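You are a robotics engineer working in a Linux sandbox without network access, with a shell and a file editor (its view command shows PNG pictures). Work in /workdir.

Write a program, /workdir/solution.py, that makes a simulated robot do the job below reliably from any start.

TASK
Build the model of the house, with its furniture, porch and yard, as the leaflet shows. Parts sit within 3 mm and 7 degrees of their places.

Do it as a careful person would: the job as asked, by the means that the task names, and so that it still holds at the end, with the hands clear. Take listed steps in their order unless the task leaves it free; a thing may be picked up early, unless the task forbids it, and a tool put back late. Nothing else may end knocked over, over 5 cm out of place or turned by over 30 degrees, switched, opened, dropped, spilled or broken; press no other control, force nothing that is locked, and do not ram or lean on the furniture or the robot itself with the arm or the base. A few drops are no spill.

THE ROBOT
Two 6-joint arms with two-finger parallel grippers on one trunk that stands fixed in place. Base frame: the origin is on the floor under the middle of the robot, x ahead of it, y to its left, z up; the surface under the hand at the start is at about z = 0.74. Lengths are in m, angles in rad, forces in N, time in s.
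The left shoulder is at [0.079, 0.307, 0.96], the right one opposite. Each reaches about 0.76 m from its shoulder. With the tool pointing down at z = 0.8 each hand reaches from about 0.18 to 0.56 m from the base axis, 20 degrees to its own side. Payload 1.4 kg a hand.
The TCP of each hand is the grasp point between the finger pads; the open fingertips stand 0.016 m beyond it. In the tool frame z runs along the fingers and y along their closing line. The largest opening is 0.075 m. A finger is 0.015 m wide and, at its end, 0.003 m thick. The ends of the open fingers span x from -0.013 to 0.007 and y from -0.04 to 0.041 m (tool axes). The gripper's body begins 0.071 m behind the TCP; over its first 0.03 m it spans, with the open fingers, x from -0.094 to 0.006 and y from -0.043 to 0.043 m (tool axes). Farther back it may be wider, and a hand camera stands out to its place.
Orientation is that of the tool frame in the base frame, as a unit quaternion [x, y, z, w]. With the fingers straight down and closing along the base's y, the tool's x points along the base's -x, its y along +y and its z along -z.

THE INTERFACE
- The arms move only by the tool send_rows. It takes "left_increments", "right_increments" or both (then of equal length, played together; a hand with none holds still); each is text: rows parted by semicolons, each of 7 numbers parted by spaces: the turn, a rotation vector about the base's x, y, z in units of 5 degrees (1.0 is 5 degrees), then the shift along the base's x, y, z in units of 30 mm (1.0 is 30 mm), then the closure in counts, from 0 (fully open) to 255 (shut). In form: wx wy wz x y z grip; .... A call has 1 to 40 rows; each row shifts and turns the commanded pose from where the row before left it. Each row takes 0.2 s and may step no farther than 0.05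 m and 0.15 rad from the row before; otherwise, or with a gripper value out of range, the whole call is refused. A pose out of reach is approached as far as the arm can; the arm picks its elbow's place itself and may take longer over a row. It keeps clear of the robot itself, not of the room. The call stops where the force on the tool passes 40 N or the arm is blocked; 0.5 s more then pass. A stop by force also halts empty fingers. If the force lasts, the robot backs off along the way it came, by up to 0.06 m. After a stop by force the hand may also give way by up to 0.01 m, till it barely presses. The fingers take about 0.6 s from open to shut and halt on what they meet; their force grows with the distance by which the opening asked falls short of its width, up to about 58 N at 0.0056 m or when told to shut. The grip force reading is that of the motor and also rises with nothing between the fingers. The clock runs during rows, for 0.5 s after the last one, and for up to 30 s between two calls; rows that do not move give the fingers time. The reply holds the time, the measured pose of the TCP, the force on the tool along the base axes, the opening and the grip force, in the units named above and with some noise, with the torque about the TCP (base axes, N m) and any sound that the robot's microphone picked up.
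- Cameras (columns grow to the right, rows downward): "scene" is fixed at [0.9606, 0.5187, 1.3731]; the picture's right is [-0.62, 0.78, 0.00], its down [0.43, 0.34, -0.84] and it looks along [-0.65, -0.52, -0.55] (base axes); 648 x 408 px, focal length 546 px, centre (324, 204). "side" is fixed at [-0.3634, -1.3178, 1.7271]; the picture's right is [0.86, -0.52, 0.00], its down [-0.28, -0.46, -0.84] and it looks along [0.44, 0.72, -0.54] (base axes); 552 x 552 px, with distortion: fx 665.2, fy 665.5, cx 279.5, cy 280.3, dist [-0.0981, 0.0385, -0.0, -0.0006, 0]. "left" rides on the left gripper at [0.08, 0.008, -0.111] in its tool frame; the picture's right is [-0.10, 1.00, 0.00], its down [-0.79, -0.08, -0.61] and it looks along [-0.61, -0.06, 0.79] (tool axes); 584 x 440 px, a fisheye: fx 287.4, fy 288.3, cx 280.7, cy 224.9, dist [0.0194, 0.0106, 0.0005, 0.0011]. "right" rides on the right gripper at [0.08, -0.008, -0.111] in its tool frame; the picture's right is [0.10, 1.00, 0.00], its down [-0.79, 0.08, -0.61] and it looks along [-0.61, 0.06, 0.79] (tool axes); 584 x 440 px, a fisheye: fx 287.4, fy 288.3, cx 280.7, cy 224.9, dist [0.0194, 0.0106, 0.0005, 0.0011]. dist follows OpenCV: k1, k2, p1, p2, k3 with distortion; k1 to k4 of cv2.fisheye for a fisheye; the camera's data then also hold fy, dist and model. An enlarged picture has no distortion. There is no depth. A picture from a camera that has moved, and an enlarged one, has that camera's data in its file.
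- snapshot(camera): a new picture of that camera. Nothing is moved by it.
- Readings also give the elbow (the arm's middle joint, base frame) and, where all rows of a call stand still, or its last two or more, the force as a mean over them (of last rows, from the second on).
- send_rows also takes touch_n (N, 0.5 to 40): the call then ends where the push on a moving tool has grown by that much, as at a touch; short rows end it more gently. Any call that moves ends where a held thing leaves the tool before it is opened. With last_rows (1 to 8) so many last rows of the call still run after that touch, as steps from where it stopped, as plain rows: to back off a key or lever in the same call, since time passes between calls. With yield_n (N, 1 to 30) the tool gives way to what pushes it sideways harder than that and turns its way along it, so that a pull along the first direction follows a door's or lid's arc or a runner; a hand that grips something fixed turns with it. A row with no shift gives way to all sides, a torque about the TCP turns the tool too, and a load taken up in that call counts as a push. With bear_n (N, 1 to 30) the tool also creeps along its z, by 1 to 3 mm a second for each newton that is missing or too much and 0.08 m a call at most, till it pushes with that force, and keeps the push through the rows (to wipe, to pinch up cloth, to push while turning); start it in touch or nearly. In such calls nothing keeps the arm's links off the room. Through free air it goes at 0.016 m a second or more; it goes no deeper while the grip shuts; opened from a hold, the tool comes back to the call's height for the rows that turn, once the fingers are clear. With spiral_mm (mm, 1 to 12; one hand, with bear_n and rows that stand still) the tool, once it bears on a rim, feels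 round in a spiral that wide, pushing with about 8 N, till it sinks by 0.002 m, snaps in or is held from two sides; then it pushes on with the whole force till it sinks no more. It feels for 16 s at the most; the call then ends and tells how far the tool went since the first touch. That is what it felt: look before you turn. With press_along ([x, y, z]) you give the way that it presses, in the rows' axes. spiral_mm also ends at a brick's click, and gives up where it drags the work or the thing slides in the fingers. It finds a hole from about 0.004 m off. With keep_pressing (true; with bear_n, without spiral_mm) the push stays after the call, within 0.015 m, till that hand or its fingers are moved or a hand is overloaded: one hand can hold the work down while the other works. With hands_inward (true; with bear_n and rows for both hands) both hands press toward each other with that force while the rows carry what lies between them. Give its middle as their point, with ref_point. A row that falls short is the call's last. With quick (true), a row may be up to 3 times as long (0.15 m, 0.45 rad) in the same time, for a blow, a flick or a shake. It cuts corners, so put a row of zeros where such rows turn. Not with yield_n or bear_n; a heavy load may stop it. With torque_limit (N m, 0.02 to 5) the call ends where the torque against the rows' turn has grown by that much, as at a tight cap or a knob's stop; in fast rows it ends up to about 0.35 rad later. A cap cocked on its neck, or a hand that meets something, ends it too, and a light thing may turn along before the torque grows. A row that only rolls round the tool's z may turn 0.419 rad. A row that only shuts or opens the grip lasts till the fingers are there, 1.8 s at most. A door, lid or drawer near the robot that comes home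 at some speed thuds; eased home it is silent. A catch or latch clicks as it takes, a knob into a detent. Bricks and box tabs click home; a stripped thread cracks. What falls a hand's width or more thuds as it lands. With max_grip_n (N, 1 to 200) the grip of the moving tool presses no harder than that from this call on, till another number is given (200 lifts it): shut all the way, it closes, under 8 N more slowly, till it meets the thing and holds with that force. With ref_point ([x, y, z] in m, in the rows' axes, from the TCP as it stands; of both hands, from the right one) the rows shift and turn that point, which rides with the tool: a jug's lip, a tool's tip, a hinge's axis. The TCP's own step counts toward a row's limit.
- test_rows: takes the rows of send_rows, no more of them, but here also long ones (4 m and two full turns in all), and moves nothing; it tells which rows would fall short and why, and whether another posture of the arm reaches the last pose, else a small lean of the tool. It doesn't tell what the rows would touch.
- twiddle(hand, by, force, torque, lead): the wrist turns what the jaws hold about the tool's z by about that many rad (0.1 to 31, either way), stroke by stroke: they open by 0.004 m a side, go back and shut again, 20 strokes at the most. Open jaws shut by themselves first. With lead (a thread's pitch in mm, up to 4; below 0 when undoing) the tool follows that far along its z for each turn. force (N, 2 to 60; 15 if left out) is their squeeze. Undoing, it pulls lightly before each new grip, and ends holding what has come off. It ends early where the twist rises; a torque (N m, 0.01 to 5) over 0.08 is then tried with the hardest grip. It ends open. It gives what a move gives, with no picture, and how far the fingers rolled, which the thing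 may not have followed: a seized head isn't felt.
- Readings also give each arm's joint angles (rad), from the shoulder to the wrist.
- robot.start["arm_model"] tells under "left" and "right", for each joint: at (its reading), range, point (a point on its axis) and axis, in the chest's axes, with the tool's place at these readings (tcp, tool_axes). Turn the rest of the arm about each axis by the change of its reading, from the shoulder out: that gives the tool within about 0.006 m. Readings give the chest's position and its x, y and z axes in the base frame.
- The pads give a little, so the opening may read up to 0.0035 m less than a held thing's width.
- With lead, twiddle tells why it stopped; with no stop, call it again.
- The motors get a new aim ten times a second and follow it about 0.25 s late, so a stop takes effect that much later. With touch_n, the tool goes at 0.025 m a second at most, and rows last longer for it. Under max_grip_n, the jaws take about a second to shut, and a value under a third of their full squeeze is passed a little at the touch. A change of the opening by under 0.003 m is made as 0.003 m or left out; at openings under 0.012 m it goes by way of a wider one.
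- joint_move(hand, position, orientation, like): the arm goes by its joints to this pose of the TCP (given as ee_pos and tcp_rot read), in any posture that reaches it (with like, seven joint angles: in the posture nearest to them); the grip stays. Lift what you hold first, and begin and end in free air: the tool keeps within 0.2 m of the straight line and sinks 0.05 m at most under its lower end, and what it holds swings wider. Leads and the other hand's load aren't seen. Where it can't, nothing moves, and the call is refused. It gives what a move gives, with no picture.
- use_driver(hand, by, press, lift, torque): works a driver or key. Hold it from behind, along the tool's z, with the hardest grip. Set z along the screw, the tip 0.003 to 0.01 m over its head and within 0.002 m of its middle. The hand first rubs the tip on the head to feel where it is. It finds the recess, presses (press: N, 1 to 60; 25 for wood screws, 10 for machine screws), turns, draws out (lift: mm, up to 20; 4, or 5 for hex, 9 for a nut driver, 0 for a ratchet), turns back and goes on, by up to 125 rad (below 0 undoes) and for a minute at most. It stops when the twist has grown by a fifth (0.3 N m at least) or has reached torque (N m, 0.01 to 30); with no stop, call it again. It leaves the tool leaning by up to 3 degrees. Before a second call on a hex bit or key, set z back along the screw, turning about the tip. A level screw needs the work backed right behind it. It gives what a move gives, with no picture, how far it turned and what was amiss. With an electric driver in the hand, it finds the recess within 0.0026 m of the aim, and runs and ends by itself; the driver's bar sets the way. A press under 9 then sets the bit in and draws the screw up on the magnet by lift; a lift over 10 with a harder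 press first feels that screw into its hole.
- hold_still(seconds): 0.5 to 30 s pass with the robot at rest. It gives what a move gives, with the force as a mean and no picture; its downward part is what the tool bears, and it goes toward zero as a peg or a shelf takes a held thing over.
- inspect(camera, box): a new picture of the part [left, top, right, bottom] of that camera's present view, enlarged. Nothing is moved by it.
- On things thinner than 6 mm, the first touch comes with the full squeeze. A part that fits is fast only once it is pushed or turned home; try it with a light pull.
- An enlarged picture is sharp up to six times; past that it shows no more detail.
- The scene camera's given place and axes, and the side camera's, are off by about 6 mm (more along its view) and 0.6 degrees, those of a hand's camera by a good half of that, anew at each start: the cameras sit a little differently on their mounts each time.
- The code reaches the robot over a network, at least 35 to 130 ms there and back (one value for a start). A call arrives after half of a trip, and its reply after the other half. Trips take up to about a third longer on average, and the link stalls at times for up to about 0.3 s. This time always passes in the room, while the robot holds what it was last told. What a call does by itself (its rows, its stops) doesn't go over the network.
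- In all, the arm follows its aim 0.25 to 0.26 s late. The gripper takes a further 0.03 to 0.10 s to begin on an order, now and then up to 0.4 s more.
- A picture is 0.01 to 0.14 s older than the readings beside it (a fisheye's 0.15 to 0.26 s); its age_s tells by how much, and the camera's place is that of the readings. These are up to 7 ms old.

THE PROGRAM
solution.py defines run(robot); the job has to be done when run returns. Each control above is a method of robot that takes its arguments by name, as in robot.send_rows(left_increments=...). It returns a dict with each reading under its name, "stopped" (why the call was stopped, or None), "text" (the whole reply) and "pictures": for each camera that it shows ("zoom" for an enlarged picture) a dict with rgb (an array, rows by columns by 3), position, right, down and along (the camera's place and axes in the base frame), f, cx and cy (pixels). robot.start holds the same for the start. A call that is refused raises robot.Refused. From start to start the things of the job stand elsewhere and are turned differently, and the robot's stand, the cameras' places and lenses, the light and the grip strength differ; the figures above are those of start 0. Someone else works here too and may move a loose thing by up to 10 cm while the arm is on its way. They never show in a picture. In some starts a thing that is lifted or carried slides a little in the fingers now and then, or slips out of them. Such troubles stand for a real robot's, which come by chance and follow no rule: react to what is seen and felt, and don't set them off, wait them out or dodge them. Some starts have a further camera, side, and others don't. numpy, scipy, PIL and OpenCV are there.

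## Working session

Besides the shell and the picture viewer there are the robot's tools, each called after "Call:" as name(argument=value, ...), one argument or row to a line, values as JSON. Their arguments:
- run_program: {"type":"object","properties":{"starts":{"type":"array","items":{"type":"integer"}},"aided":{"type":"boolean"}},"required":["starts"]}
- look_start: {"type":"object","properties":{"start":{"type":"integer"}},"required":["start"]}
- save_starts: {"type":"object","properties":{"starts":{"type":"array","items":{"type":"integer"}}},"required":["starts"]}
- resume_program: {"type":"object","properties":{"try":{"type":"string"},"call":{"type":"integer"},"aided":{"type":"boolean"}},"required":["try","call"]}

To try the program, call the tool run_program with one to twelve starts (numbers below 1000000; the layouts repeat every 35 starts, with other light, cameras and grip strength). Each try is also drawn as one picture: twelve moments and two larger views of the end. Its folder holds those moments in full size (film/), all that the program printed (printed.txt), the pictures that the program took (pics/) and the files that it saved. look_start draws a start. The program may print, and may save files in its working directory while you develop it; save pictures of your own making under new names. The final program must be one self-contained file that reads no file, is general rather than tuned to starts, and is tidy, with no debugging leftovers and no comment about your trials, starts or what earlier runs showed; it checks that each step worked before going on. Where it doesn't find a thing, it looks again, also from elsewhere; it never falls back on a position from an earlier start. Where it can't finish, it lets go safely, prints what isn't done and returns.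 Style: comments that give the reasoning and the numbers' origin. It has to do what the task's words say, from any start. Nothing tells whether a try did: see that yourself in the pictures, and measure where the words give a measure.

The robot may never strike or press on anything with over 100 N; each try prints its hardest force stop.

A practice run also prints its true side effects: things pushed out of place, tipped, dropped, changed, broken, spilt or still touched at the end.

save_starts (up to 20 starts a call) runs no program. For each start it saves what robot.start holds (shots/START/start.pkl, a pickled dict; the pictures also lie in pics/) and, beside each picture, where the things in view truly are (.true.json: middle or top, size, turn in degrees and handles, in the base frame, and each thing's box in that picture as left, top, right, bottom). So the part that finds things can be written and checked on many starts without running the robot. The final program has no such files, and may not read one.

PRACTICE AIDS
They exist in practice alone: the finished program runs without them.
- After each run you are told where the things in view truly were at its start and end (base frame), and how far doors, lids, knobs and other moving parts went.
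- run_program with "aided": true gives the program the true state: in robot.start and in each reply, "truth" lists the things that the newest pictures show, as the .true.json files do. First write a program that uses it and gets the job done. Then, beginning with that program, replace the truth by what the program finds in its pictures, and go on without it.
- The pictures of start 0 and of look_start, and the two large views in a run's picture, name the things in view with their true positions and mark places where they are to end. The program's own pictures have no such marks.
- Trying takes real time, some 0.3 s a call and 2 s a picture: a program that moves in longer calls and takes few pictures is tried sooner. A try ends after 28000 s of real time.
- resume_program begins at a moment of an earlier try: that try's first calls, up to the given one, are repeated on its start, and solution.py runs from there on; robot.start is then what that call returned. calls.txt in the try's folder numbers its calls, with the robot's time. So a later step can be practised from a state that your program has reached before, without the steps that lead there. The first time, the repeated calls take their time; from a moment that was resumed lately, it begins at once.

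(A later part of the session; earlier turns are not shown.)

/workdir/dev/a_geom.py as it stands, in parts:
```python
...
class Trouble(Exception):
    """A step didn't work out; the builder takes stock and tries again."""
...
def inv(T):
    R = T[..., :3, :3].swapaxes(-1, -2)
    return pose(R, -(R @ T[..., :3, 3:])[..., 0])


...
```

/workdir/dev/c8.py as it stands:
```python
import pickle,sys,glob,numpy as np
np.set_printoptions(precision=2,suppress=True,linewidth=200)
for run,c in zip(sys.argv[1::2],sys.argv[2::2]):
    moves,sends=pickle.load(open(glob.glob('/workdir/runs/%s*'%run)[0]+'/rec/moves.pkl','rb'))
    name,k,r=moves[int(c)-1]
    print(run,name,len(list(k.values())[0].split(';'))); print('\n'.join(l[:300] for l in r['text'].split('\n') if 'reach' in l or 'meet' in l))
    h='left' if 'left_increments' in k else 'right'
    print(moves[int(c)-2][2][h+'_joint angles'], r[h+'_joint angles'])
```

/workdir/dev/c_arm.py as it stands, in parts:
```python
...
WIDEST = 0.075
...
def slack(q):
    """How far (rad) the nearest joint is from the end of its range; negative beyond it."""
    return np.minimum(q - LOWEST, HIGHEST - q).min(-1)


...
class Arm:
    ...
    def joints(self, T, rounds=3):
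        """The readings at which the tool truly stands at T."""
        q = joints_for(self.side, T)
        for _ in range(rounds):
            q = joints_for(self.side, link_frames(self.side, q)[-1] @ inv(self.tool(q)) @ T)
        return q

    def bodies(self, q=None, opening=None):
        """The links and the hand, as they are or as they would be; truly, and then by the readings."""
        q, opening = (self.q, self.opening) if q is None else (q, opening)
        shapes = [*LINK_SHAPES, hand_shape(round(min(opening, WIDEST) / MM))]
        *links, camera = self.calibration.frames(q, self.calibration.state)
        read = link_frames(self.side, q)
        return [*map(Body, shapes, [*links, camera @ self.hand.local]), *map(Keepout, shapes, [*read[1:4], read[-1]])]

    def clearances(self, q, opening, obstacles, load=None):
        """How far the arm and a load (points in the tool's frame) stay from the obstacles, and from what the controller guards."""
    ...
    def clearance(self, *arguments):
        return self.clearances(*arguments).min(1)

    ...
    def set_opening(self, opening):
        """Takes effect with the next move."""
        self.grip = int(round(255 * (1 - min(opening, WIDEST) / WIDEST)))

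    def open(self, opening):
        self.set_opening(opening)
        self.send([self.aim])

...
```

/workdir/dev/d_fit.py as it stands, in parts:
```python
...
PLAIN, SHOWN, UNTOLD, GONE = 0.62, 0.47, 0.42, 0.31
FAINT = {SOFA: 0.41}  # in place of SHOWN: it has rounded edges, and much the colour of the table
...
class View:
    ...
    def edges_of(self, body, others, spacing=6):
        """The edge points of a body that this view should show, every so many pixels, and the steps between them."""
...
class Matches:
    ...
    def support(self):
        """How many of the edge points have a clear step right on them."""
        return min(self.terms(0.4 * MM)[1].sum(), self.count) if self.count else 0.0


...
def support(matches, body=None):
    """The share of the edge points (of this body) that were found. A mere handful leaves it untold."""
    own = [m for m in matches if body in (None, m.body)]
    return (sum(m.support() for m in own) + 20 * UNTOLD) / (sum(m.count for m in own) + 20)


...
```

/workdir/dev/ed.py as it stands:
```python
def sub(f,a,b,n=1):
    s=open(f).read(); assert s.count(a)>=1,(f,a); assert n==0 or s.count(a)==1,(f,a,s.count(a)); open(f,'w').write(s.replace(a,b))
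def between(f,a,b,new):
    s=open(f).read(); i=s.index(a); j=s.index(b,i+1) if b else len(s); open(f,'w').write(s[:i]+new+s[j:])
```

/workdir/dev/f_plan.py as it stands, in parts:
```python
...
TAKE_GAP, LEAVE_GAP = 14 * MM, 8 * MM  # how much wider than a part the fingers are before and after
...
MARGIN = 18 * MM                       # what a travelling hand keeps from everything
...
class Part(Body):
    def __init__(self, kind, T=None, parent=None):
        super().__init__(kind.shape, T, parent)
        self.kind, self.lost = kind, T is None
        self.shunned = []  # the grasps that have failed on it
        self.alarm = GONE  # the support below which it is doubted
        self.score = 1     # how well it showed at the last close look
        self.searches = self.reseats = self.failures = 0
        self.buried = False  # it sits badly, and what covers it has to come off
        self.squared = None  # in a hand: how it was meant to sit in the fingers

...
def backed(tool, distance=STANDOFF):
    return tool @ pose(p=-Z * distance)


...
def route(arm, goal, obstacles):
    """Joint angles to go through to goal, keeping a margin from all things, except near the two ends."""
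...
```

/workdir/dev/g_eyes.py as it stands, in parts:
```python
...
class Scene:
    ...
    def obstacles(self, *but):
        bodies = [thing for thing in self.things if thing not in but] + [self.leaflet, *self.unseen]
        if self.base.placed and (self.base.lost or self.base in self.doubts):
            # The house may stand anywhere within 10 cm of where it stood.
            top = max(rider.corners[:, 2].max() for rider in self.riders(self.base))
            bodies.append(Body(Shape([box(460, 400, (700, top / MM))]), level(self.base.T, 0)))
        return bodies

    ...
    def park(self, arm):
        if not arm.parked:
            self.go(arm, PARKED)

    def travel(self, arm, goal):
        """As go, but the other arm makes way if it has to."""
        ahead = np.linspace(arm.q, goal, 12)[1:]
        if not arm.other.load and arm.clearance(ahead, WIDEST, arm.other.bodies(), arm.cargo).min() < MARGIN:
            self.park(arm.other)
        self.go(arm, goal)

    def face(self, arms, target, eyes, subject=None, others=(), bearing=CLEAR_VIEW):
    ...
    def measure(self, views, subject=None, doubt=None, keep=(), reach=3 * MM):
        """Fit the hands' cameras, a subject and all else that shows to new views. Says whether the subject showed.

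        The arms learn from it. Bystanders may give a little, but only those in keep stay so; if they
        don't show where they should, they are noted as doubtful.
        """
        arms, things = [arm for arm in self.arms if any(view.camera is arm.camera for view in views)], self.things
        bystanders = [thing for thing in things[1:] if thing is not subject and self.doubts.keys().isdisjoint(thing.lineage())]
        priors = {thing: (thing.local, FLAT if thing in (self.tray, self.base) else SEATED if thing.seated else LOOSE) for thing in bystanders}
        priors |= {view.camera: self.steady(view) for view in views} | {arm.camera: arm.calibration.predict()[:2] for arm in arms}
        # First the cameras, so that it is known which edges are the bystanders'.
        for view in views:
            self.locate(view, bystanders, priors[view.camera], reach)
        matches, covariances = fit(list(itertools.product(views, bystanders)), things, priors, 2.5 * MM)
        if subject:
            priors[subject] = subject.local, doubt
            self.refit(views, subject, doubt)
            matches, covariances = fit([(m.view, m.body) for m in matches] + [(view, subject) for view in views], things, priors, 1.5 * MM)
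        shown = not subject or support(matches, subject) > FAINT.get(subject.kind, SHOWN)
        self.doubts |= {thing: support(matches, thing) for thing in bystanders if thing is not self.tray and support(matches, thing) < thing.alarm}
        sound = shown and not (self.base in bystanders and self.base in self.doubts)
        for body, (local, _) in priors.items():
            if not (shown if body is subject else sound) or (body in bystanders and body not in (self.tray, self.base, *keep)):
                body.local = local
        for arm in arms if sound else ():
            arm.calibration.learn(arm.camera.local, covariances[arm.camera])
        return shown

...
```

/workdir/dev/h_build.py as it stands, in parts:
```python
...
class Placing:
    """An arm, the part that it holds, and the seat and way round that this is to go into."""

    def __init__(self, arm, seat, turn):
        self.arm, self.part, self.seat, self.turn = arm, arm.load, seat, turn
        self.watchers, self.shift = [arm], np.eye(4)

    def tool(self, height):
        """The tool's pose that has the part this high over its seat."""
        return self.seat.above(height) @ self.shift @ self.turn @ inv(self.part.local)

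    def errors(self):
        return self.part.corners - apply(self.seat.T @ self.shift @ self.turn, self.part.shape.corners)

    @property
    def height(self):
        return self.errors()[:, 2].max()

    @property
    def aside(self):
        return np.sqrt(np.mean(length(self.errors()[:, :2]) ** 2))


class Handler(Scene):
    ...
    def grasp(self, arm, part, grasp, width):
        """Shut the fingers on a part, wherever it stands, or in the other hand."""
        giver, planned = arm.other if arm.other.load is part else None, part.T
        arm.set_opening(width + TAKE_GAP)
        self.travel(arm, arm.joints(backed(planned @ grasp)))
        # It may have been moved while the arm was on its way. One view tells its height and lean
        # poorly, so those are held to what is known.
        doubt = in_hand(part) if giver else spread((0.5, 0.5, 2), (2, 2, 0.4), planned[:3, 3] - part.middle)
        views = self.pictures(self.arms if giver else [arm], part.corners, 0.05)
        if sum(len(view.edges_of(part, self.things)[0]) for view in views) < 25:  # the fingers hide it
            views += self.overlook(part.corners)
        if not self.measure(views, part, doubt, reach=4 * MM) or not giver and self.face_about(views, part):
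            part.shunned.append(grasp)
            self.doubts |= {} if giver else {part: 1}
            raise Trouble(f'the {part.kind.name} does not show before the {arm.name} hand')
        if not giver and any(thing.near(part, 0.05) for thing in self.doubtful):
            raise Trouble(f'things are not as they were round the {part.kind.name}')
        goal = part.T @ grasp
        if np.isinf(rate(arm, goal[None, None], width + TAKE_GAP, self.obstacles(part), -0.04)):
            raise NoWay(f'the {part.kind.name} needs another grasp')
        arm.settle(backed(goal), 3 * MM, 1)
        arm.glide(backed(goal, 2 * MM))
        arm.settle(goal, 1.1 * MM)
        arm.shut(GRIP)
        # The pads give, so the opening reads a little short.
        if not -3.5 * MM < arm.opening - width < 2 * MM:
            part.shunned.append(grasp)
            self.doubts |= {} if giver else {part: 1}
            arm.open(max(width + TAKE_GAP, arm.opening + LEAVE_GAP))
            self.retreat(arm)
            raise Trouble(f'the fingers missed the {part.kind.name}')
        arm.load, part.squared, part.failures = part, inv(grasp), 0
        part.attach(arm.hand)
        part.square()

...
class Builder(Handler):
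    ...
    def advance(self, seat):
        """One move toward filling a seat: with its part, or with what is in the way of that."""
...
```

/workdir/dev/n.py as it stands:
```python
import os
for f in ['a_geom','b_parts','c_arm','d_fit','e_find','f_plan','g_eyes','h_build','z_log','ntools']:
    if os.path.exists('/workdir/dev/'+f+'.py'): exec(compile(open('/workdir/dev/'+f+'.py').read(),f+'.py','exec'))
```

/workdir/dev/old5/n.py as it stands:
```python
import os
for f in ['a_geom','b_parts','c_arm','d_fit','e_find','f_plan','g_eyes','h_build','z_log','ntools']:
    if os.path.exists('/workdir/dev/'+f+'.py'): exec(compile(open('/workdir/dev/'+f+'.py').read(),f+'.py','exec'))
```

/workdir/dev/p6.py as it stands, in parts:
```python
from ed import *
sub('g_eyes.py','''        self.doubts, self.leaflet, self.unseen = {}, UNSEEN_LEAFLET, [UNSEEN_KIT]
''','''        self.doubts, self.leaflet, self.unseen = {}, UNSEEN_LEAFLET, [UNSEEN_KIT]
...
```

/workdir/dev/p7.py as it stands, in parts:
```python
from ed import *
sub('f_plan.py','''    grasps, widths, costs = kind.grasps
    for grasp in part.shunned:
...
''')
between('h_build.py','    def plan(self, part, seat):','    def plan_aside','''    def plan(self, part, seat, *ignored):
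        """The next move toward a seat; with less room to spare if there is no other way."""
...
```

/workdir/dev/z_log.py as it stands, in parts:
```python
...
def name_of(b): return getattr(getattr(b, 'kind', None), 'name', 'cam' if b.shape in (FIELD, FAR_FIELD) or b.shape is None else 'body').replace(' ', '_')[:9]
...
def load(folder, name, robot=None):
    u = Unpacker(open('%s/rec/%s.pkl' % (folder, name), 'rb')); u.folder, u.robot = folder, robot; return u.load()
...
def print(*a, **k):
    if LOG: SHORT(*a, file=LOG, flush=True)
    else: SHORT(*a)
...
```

```bash
cd /workdir/dev; ./lg 032_start71 755 790 | cut -c1-130 | grep -v -E "fix c|fixed|^STEP" | uniq -c | head -50; python3 c8.py 032_start71 162 | cut -c1-300 | head -2;  python3 c8.py 032_start50 712 | cut -c1-300 | head -2; cat b8.py
```

```text
      1    glide c755 12 [-0.2 0 0.2 0.9 -0.6 3.7] lead [-2 5 13 -11 11 5] F [0 -1 1]
      1   m141 c759 p[279, 280, 281] ok 3.5s lawn_base 0.67/190 short_blu 0.77/353 | cam[0 0 0 0.1 -0.1 -0.1] cam[0 0 0 0 0.2 0 ] cam[0 -0
      1      rel [0.1 0 0.3 1.5 -0.5 11.6]
      1    glide c760 10 [0.2 -0.1 -0.1 -1 0.6 -0.9] lead [-3 -5 6 -6 1 -2] F [1 -2 0]
      1   m142 c763 p[282, 283, 284] ok 2.0s lawn_base 0.68/212 short_blu 0.76/285 | cam[0 0 -0.1 0 0 0.2] cam[0 0 0 0 0.1 0 ] cam[-0.1 0 
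      1      rel [-0.4 0 -0.2 -0.4 -0.5 1.4]
      1    glide c765 20 [0 0 0 1.6 1.7 -1 ] lead [1 -1 -6 15 10 10] F [3 -6 0]
      1   m143 c767 p[285, 286] ok 1.0s lawn_base 0.67/220 short_blu 0.83/210 | cam[0.1 0 0 0.1 -0.2 -0.7] cam[0 0 0 0 0.1 -0.2] short_blu
      1      rel [1 -0.4 -0.8 -0.1 0.4 0 ]
      1   result [1 -0.4 -0.8 -0.1 0.4 0 ] misfit 0.6 1.3
      1  TAKE c767 left short_blu (438.7 276.1 761.5 yaw -0.2 lean 0.1) width 6.0 lean 20 [0 0 46]
      1 TROUBLE c767 step 18 the left arm has no free way
      1  TAKE c767 left short_blu (438.7 276.1 761.5 yaw -0.2 lean 0.1) width 6.0 lean 20 [0 0 46]
      1 TROUBLE c767 step 18 the left arm has no free way
      1  TAKE c767 left short_blu (438.7 276.1 761.5 yaw -0.2 lean 0.1) width 6.0 lean 20 [0 0 46]
      1 TROUBLE c767 step 18 the left arm has no free way
      1  TAKE c767 left short_blu (438.7 276.1 761.5 yaw -0.2 lean 0.1) width 6.0 lean 20 [0 0 46]
      1 TROUBLE c767 step 18 the left arm has no free way
      1  TAKE c767 left short_blu (438.7 276.1 761.5 yaw -0.2 lean 0.1) width 6.0 lean 20 [0 0 46]
      1 TROUBLE c767 step 18 the left arm has no free way
      1  TAKE c767 left short_blu (438.7 276.1 761.5 yaw -0.2 lean 0.1) width 6.0 lean 20 [0 0 46]
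      1 TROUBLE c767 step 18 the left arm has no free way
      1  TAKE c767 left short_blu (438.7 276.1 761.5 yaw -0.2 lean 0.1) width 6.0 lean 20 [0 0 46]
      1 TROUBLE c767 step 18 the left arm has no free way
      1  TAKE c767 left short_blu (438.7 276.1 761.5 yaw -0.2 lean 0.1) width 6.0 lean 20 [0 0 46]
      1 TROUBLE c767 step 18 the left arm has no free way
      1  TAKE c767 left short_blu (438.7 276.1 761.5 yaw -0.2 lean 0.1) width 6.0 lean 20 [0 0 46]
      1 TROUBLE c767 step 18 the left arm has no free way
      1  TAKE c767 left short_blu (438.7 276.1 761.5 yaw -0.2 lean 0.1) width 6.0 lean 20 [0 0 46]
      1 TROUBLE c767 step 18 the left arm has no free way
      1  TAKE c767 left short_blu (438.7 276.1 761.5 yaw -0.2 lean 0.1) width 6.0 lean 20 [0 0 46]
      1 TROUBLE c767 step 18 the left arm has no free way
      1  TAKE c767 left short_blu (438.7 276.1 761.5 yaw -0.2 lean 0.1) width 6.0 lean 20 [0 0 46]
      1    travel left 2 14.2s [-0.2 -0.1 -0.3 -2.3 0.2 1.5]
      1   m144 c770 p[287] ok 0.3s short_blu 0.63/52 | cam[0 0.1 0 -0.2 -0.2 0.2] short_blu[-0.1 -0.1 0.2 -0.8 -0.3 0.6]
      1    glide c771 40 [-0.2 0.1 0.3 -1.2 0.5 0.4] lead [-2 17 -4 -18 17 -1] F [-1 0 0]
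      1    shut 5.1 33.1 [0 -0.3 0.3 1.4 -0.1 1.2]
      1    glide c777 19 [0.1 0.7 0 -2.8 0.3 -3 ] lead [-1 2 -9 -5 10 -5] F [0 0 0]
      1  PUT c777 left short_blu seat (370.6 28.8 844.7 yaw 179.7 lean 0.1) lean 20
      1    travel left 2 5.9s [-0.2 -0.2 0 0 -1.3 0.2]
      1    travel right 1 3.3s [0.3 -0.1 -0.2 -0.1 1 3.2]
      1   m145 c783 p[288, 289, 290] ok 3.0s lawn_base 0.69/109 short_blu 0.76/520 | cam[-0.1 0.1 0 -0.3 -0.5 0.3] cam[0.1 0 0 0.1 0.4 0 ]
      1      rel [-0.1 0.3 -0.3 -1.1 1.4 80 ]
      1    way_in [0.2 0 0 ]
      1    glide c784 14 [0 0 0 -0.4 -0.4 1 ] lead [-5 -3 6 -5 6 -2] F [1 -2 0]
      1   m146 c787 p[291, 292, 293] ok 2.2s lawn_base 0.67/86 short_blu 0.74/518 | cam[0 0.1 0 -0.1 -0.2 0.2] cam[0 0 0 -0.1 0 0 ] cam[0 
      1      rel [0 0 -0.1 0.7 0.7 67.1]
      1    glide c790 9 [0.1 0 0 -0.7 0.7 -1.5] lead [-6 -1 -4 3 7 -5] F [0 -1 0]
032_start71 send_rows 8
left hand out of reach, approached as far as the arm can: row 6 (row 6: the arm would meet the other arm; short by 0.003 m and 0.0 rad)
032_start50 send_rows 14
left hand out of reach, approached as far as the arm can: row 9 (row 9: joint 4 at its end (1 is at the shoulder); short by 0.003 m and 0.017 rad)
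exec(open('n.py').read())
sc=load(glob.glob('/workdir/runs/'+sys.argv[1])[0],'s%04d'%int(sys.argv[2]))
for p in sc.parts+sc.seats: p.__dict__.setdefault('failures',0)
def perform(part,action,arm,*rest):
    print(name_of(part),action,arm.name, *(('lean %.0f w %.0f'%(angle((part.T@rest[0])[:3,2],-Z)/DEG,rest[1]*1e3), slack(arm.joints(part.T@rest[0])), arm.clearance(arm.joints((part.T@rest[0])[None]),rest[1]+TAKE_GAP,sc.obstacles(part))) if action=='take' else (p6(rest[0].T),) if action=='put' else ()))
sc.perform=perform
for k in range(int(sys.argv[3])):
    t=time.time()
    try: sc.advance(sc.seats[len(sc.done)])
    except Trouble as e: print(e)
    print('%.1fs'%(time.time()-t))Traceback (most recent call last):
  File "/workdir/dev/c8.py", line 8, in <module>
    print(moves[int(c)-2][2][h+'_joint angles'], r[h+'_joint angles'])
          ~~~~~~~~~~~~~~~~~~^^^^^^^^^^^^^^^^^^^
KeyError: 'left_joint angles'
Traceback (most recent call last):
  File "/workdir/dev/c8.py", line 8, in <module>
    print(moves[int(c)-2][2][h+'_joint angles'], r[h+'_joint angles'])
          ~~~~~~~~~~~~~~~~~~^^^^^^^^^^^^^^^^^^^
KeyError: 'left_joint angles'
```

```bash
cd /workdir/dev; ./lg 032_start70 405 470 | cut -c1-170 | grep -E "TAKE|near|porch_roo.*cam|face" | head -40
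```

```text
 TAKE c409 left porch_roo (436.5 322.4 749.3 yaw 9.6 lean 0.4) width 58.0 lean 0 [0 0 10]
  m85 c413 p[162] FAILED 0.7s porch_roo 0.42/91 | cam[0.1 0.1 0 -0.4 0.1 -1 ] porch_roo[-0.1 -0.4 0.4 -0.8 0 -0.2]
  near porch roof 0.47 (435.6 322.4 749.6 yaw 9.7 lean 0.2) [0 -0.1 0.1 -0.9 0 0.2] 3.8s
 TAKE c417 left porch_roo (435.6 322.4 749.6 yaw 9.7 lean 0.2) width 58.0 lean 0 [0 0 10]
  m88 c419 p[165] FAILED 0.3s porch_roo 0.41/88 | cam[0 0.1 -0.1 -0.5 0 -0.7] porch_roo[-0.1 -0.4 0 0.3 -0.3 -0.3]
  near porch roof 0.45 (435.6 322.3 749.3 yaw 9.5 lean 0.6) [-0.1 0.4 -0.1 0 -0.1 -0.3] 1.0s
 TAKE c424 left porch_roo (435.6 322.3 749.3 yaw 9.5 lean 0.6) width 58.0 lean 1 [0 0 10]
  m91 c426 p[168] FAILED 0.4s porch_roo 0.41/90 | cam[0 0.2 0 -0.4 -0.2 -1.3] porch_roo[-0.2 -0.3 0.4 0.1 0 -0.4]
  near porch roof 0.46 (435.6 322.4 749.4 yaw 9.7 lean 0.5) [0 -0.2 0.1 0.1 0.1 0.1] 1.0s
 TAKE c431 left porch_roo (435.6 322.4 749.4 yaw 9.7 lean 0.5) width 58.0 lean 10 [0 0 10]
  m94 c434 p[171] FAILED 0.3s porch_roo 0.37/44 | cam[0 0.2 -0.1 -0.6 -0.1 -1.2] porch_roo[0.8 0.8 -1.2 -0.5 -0.1 -0.1]
  near porch roof 0.45 (435.6 322.2 749.3 yaw 9.7 lean 0.5) [0 0.1 0 0 -0.2 -0.1] 1.2s
 TAKE c439 left porch_roo (435.6 322.2 749.3 yaw 9.7 lean 0.5) width 58.0 lean 1 [0 0 10]
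  m97 c441 p[174] FAILED 0.5s porch_roo 0.44/87 | cam[0 0.1 0 -0.5 0.1 -1.3] porch_roo[-0.1 -0.5 0.2 0.2 -0.2 -0.3]
  near porch roof 0.47 (435.7 322.1 749.2 yaw 9.5 lean 0.6) [-0.1 0.1 -0.2 0.1 -0.1 -0.1] 2.4s
 TAKE c446 left porch_roo (435.7 322.1 749.2 yaw 9.5 lean 0.6) width 58.0 lean 10 [0 0 10]
  m100 c449 p[177] FAILED 0.3s porch_roo 0.36/45 | cam[0 0.1 -0.1 -0.4 -0.3 -1.2] porch_roo[0.7 0.6 -0.7 -0.4 -0.1 0 ]
  near porch roof 0.46 (435.8 322.1 749.2 yaw 9.9 lean 0.4) [0.1 -0.2 0.3 0.1 0.1 0 ] 2.5s
 TAKE c454 left porch_roo (435.8 322.1 749.2 yaw 9.9 lean 0.4) width 58.0 lean 0 [0 0 10]
  m103 c456 p[180] FAILED 0.6s porch_roo 0.45/92 | cam[0 0.1 -0.1 -0.6 -0.7 -1.1] porch_roo[0 -0.4 0 0.1 -0.2 -0.3]
  near porch roof 0.47 (435.4 322.2 749.4 yaw 9.6 lean 0.4) [0.1 0 -0.3 -0.4 0 0.2] 2.1s
 TAKE c461 left porch_roo (435.4 322.2 749.4 yaw 9.6 lean 0.4) width 58.0 lean 30 [0 0 10]
  m106 c463 p[183] ok 0.5s lawn_base 0.48/5 porch_roo 0.64/92 | cam[0 0.1 0 -0.5 -0.2 -0.4] porch_roo[0 -0.3 0 0.3 0.2 -0.1]
```

```bash
cd /workdir/dev; cat > d3.py <<'E'
exec(open('n.py').read())
sc=load(glob.glob('/workdir/runs/'+sys.argv[1])[0],'s%04d'%int(sys.argv[2]))
class Done(Exception): pass
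def nm(b):
    return name_of(b) if hasattr(b,'kind') else type(b).__name__+str(np.round(b.middle*1e3))
def go(arm, goal):
    obs=sc.obstacles(arm.load)+arm.other.bodies()
    print(arm.name,'from',arm.q.round(2),'to',np.round(goal,2),'other',arm.other.q.round(2), 'open',arm.opening,arm.grip, 'wary', arm.wary)
    op=arm.opening if arm.load else max(arm.opening, WIDEST*(1-arm.grip/255))
    for q in (arm.q,goal):
        c=[(arm.clearances(q[None],op,[o],arm.cargo)[0]*1e3).round(1) for o in obs]
        print(' room',[(nm(o),list(x)) for o,x in sorted(zip(obs,c),key=lambda a:a[1].min())[:3]], 'tcp',(arm.tool(q)[:3,3]*1e3).round(), 'slack %.2f'%slack(q))
    t=time.time()
    try: print(' legs',len(route(arm,goal,obs)), '%.1fs'%(time.time()-t))
    except NoWay: print(' noway %.1fs'%(time.time()-t))
    raise Done
sc.go=go
for k in range(int(sys.argv[3])):
    try: sc.advance(sc.seats[len(sc.done)])
    except (Trouble,Done) as e: print(e)
E
python3 d3.py 032_start71 767 1; python3 d3.py 029_start29 606 1
```

```text
 TAKE c0 left short_blu (438.7 276.1 761.5 yaw -0.2 lean 0.1) width 6.0 lean 20 [-0.  0. 46.]
left from [1.14 0.71 1.19 0.81 2.21 0.99] to [0.11 0.24 2.06 0.42 1.63 0.07] other [-0.2  -0.04  1.95  1.21  0.75 -1.6 ] open 0.0302 187 wary 0
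 room [('long_blue', [np.float64(6.0), np.float64(40.0)]), ('short_blu', [np.float64(9.1), np.float64(40.0)]), ('Keepout[ 323. -333. 1050.]', [np.float64(40.0), np.float64(9.3)])] tcp [ 346. -114.  904.] slack 0.63
 room [('short_blu', [np.float64(12.6), np.float64(40.0)]), ('Body[  0.   0. 720.]', [np.float64(40.0), np.float64(40.0)]), ('mat', [np.float64(40.0), np.float64(40.0)])] tcp [422. 276. 854.] slack 0.79
 noway 1.2s

 PUT c0 left bed SPOT (227.5 353.8 757.5 yaw -153.1 lean 0.1) lean 10
left from [-0.15  0.89  1.33  1.04  1.48  0.56] to [-0.39  0.28  2.36  0.65  1.56  0.1 ] other [-0.59 -0.06  1.85  1.3   1.58  0.01] open 0.0483 255 wary 0.0
 room [('mat', [np.float64(8.7), np.float64(40.0)]), ('short_blu', [np.float64(8.8), np.float64(40.0)]), ('Body[  0.   0. 720.]', [np.float64(27.1), np.float64(40.0)])] tcp [445. 314. 794.] slack 0.41
 room [('mat', [np.float64(22.0), np.float64(29.7)]), ('Body[  0.   0. 720.]', [np.float64(31.9), np.float64(29.7)]), ('lawn_base', [np.float64(35.6), np.float64(29.7)])] tcp [229. 354. 798.] slack 0.49
 legs 2 0.0s
```

```bash
cd /workdir/dev; sed -i 's/^class Done/if sc.held: sc.held.failures=0\nclass Done/; s/list(x)) for o,x/x.tolist()) for o,x/' d3.py; python3 d3.py 029_start29 606 2; grep -h "no free way" ../runs/02[5-9]*/printed.txt | sort | uniq -c
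```

```text
 PUT c0 left bed seat (301.7 -17.3 844.6 yaw 94.4 lean 0.1) lean 10
left from [-0.15  0.89  1.33  1.04  1.48  0.56] to [ 1.    0.81  1.08  1.36  1.63 -0.46] other [-0.59 -0.06  1.85  1.3   1.58  0.01] open 0.0483 255 wary 0.0
 room [('mat', [8.7, 40.0]), ('short_blu', [8.8, 40.0]), ('Body[  0.   0. 720.]', [27.1, 40.0])] tcp [445. 314. 794.] slack 0.41
 room [('upper_flo', [7.2, 40.0]), ('short_bri', [26.4, 40.0]), ('long_bric', [28.8, 40.0])] tcp [302. -19. 887.] slack 0.09
 noway 2.7s

 PUT c0 left bed seat (301.7 -17.3 844.6 yaw 94.4 lean 0.1) lean 10
left from [-0.15  0.89  1.33  1.04  1.48  0.56] to [ 1.    0.81  1.08  1.36  1.63 -0.46] other [-0.59 -0.06  1.85  1.3   1.58  0.01] open 0.0483 255 wary 0.0
 room [('mat', [8.7, 40.0]), ('short_blu', [8.8, 40.0]), ('Body[  0.   0. 720.]', [27.1, 40.0])] tcp [445. 314. 794.] slack 0.41
 room [('upper_flo', [7.2, 40.0]), ('short_bri', [26.4, 40.0]), ('long_bric', [28.8, 40.0])] tcp [302. -19. 887.] slack 0.09
 noway 2.7s

      3 TROUBLE c606 step 14 the left arm has no free way
```

```bash
cd /workdir/dev; ./lg 032_start71 150 166 | cut -c1-110 | grep -v -E "fixed|rel " | head -16; python3 - <<'E'
from ed import sub
sub('g_eyes.py', """        if not arm.other.load and arm.clearance(ahead, WIDEST, arm.other.bodies(), arm.cargo).min() < MARGIN:
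            self.park(arm.other)
        self.go(arm, goal)
""", """        if not (arm.other.load or arm.other.parked):
            if arm.clearance(ahead, WIDEST, arm.other.bodies(), arm.cargo).min() > MARGIN:
                with contextlib.suppress(NoWay):
                    return self.go(arm, goal)
            self.park(arm.other)
        return self.go(arm, goal)
""")
sub('g_eyes.py', "support(matches, subject) > FAINT.get(subject.kind, SHOWN)", "support(matches, subject) > subject.bar")
sub('f_plan.py', "        self.searches = self.reseats = self.failures = 0\n", "        self.searches = self.reseats = self.misses = self.failures = 0  # misses before it is held, failures while it is\n")
sub('f_plan.py', """    @property
    def play(self):""", """    @property
    def bar(self):
        \"\"\"The support at which it counts as seen. If close looks keep finding it where a hand has missed it, it just shows poorly.\"\"\"
        return max(FAINT.get(self.kind, SHOWN) - 0.04 * self.misses, GONE + 0.05)

    @property
    def play(self):""")
sub('h_build.py', """        if sum(len(view.edges_of(part, self.things)[0]) for view in views) < 25:  # the fingers hide it
""", """        if part.misses or sum(len(view.edges_of(part, self.things)[0]) for view in views) < 25:  # the fingers hide it
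""")
sub('h_build.py', """            part.shunned.append(grasp)
            self.doubts |= {} if giver else {part: 1}
            raise Trouble(f'the {part.kind.name} does not show before""", """            part.shunned.append(grasp)
            part.misses += 1
            self.doubts |= {} if giver else {part: 1}
            raise Trouble(f'the {part.kind.name} does not show before""")
sub('h_build.py', "arm.load, part.squared, part.failures = part, inv(grasp), 0", "arm.load, part.squared, part.misses, part.failures = part, inv(grasp), 0, 0")
E
./mk; sed -i 's/^if sc.held: sc.held.failures=0/if sc.held: sc.held.failures=0\nif len(sys.argv)>4: o=sc.arms[int(sys.argv[4])]; o.q=PARKED.copy(); o.update()/' d3.py; python3 d3.py 032_start71 767 3 1 | grep -E "legs|noway"
```

```text
   fix c150 2 [0 -0.3 0 1.3 0.5 -0.1] lead [8 6 -4 -6 -4 12] F [1 0 0]
   fix c151 1 [-0.2 0.2 0.4 -1.2 -0.2 0 ] lead [9 5 -2 -2 0 7] F [0 -1 -1]
   fix c152 1 [0 -0.1 0.1 0.2 -0.3 -0.4] lead [4 4 -4 -5 0 0] F [-1 0 -1]
   shut 25.1 32.7 [0 0 -0.4 0.4 0.1 0.1]
   glide c154 19 [0 -0.1 0 0.2 0.3 1.1] lead [11 3 -6 -2 2 9] F [-1 0 -1]
STEP c154 t408 mem 413
 PUT c154 left table seat (370.5 -75.5 771.1 yaw -90.2 lean 0.0) lean 0
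   travel left 3 9.3s [-0.2 -0.2 -0.1 -0.5 -0.7 -0.1]
   travel right 1 4.2s [-0.1 -0.5 -0.1 1 0.1 0.7]
  m44 c161 p[59, 60, 61] ok 1.7s lawn_base 0.77/1381 table 0.72/349 | cam[0.1 0.1 0 0.1 0.6 -0.4] cam[0.2 -0.2
TROUBLE c162 step 2 the left arm stopped: a pose was out of reach
STEP c163 t428 mem 413
 confirm sofa (383.0 -15.5 770.4 yaw -90.6 lean 1.6)
   travel right 4 11.4s [-0.4 -0.1 0 -1.3 1.4 -0.3]
 legs 3 0.4s
 legs 3 0.6s
 legs 3 0.6s
```

```bash
cd /workdir/dev; python3 - <<'E'
from ed import sub
sub('h_build.py', """        arm.set_opening(width + TAKE_GAP)
        self.travel(arm, arm.joints(backed(planned @ grasp)))
""", """        part.shunned.append(grasp)  # unless it works
        arm.set_opening(width + TAKE_GAP)
        self.travel(arm, arm.joints(backed(planned @ grasp)))
""")
sub('h_build.py', """            part.shunned.append(grasp)
            part.misses += 1
""", """            part.misses += 1
""")
sub('h_build.py', """            part.shunned.append(grasp)
            self.doubts |= {} if giver else {part: 1}
            arm.open(""", """            self.doubts |= {} if giver else {part: 1}
            arm.open(""")
sub('h_build.py', """        arm.load, part.squared, part.misses""", """        part.shunned.pop()
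        arm.load, part.squared, part.misses""")
E
./mk; grep -n "shunned" [a-h]_*.py | cut -c1-120
```

```text
f_plan.py:22:        self.shunned = []  # the grasps that have failed on it
f_plan.py:229:    for grasp in part.shunned:
h_build.py:73:        part.shunned.append(grasp)  # unless it works
h_build.py:101:        part.shunned.pop()
h_build.py:329:    def plan_aside(self, part, shunned=(), fall=None):
h_build.py:332:        spots = [spot for spot in self.spots(part, fall) if gaps(spot.corners, 0, shunned, 0.05).min() > 
h_build.py:366:            held.shunned.append(inv(held.squared))
```

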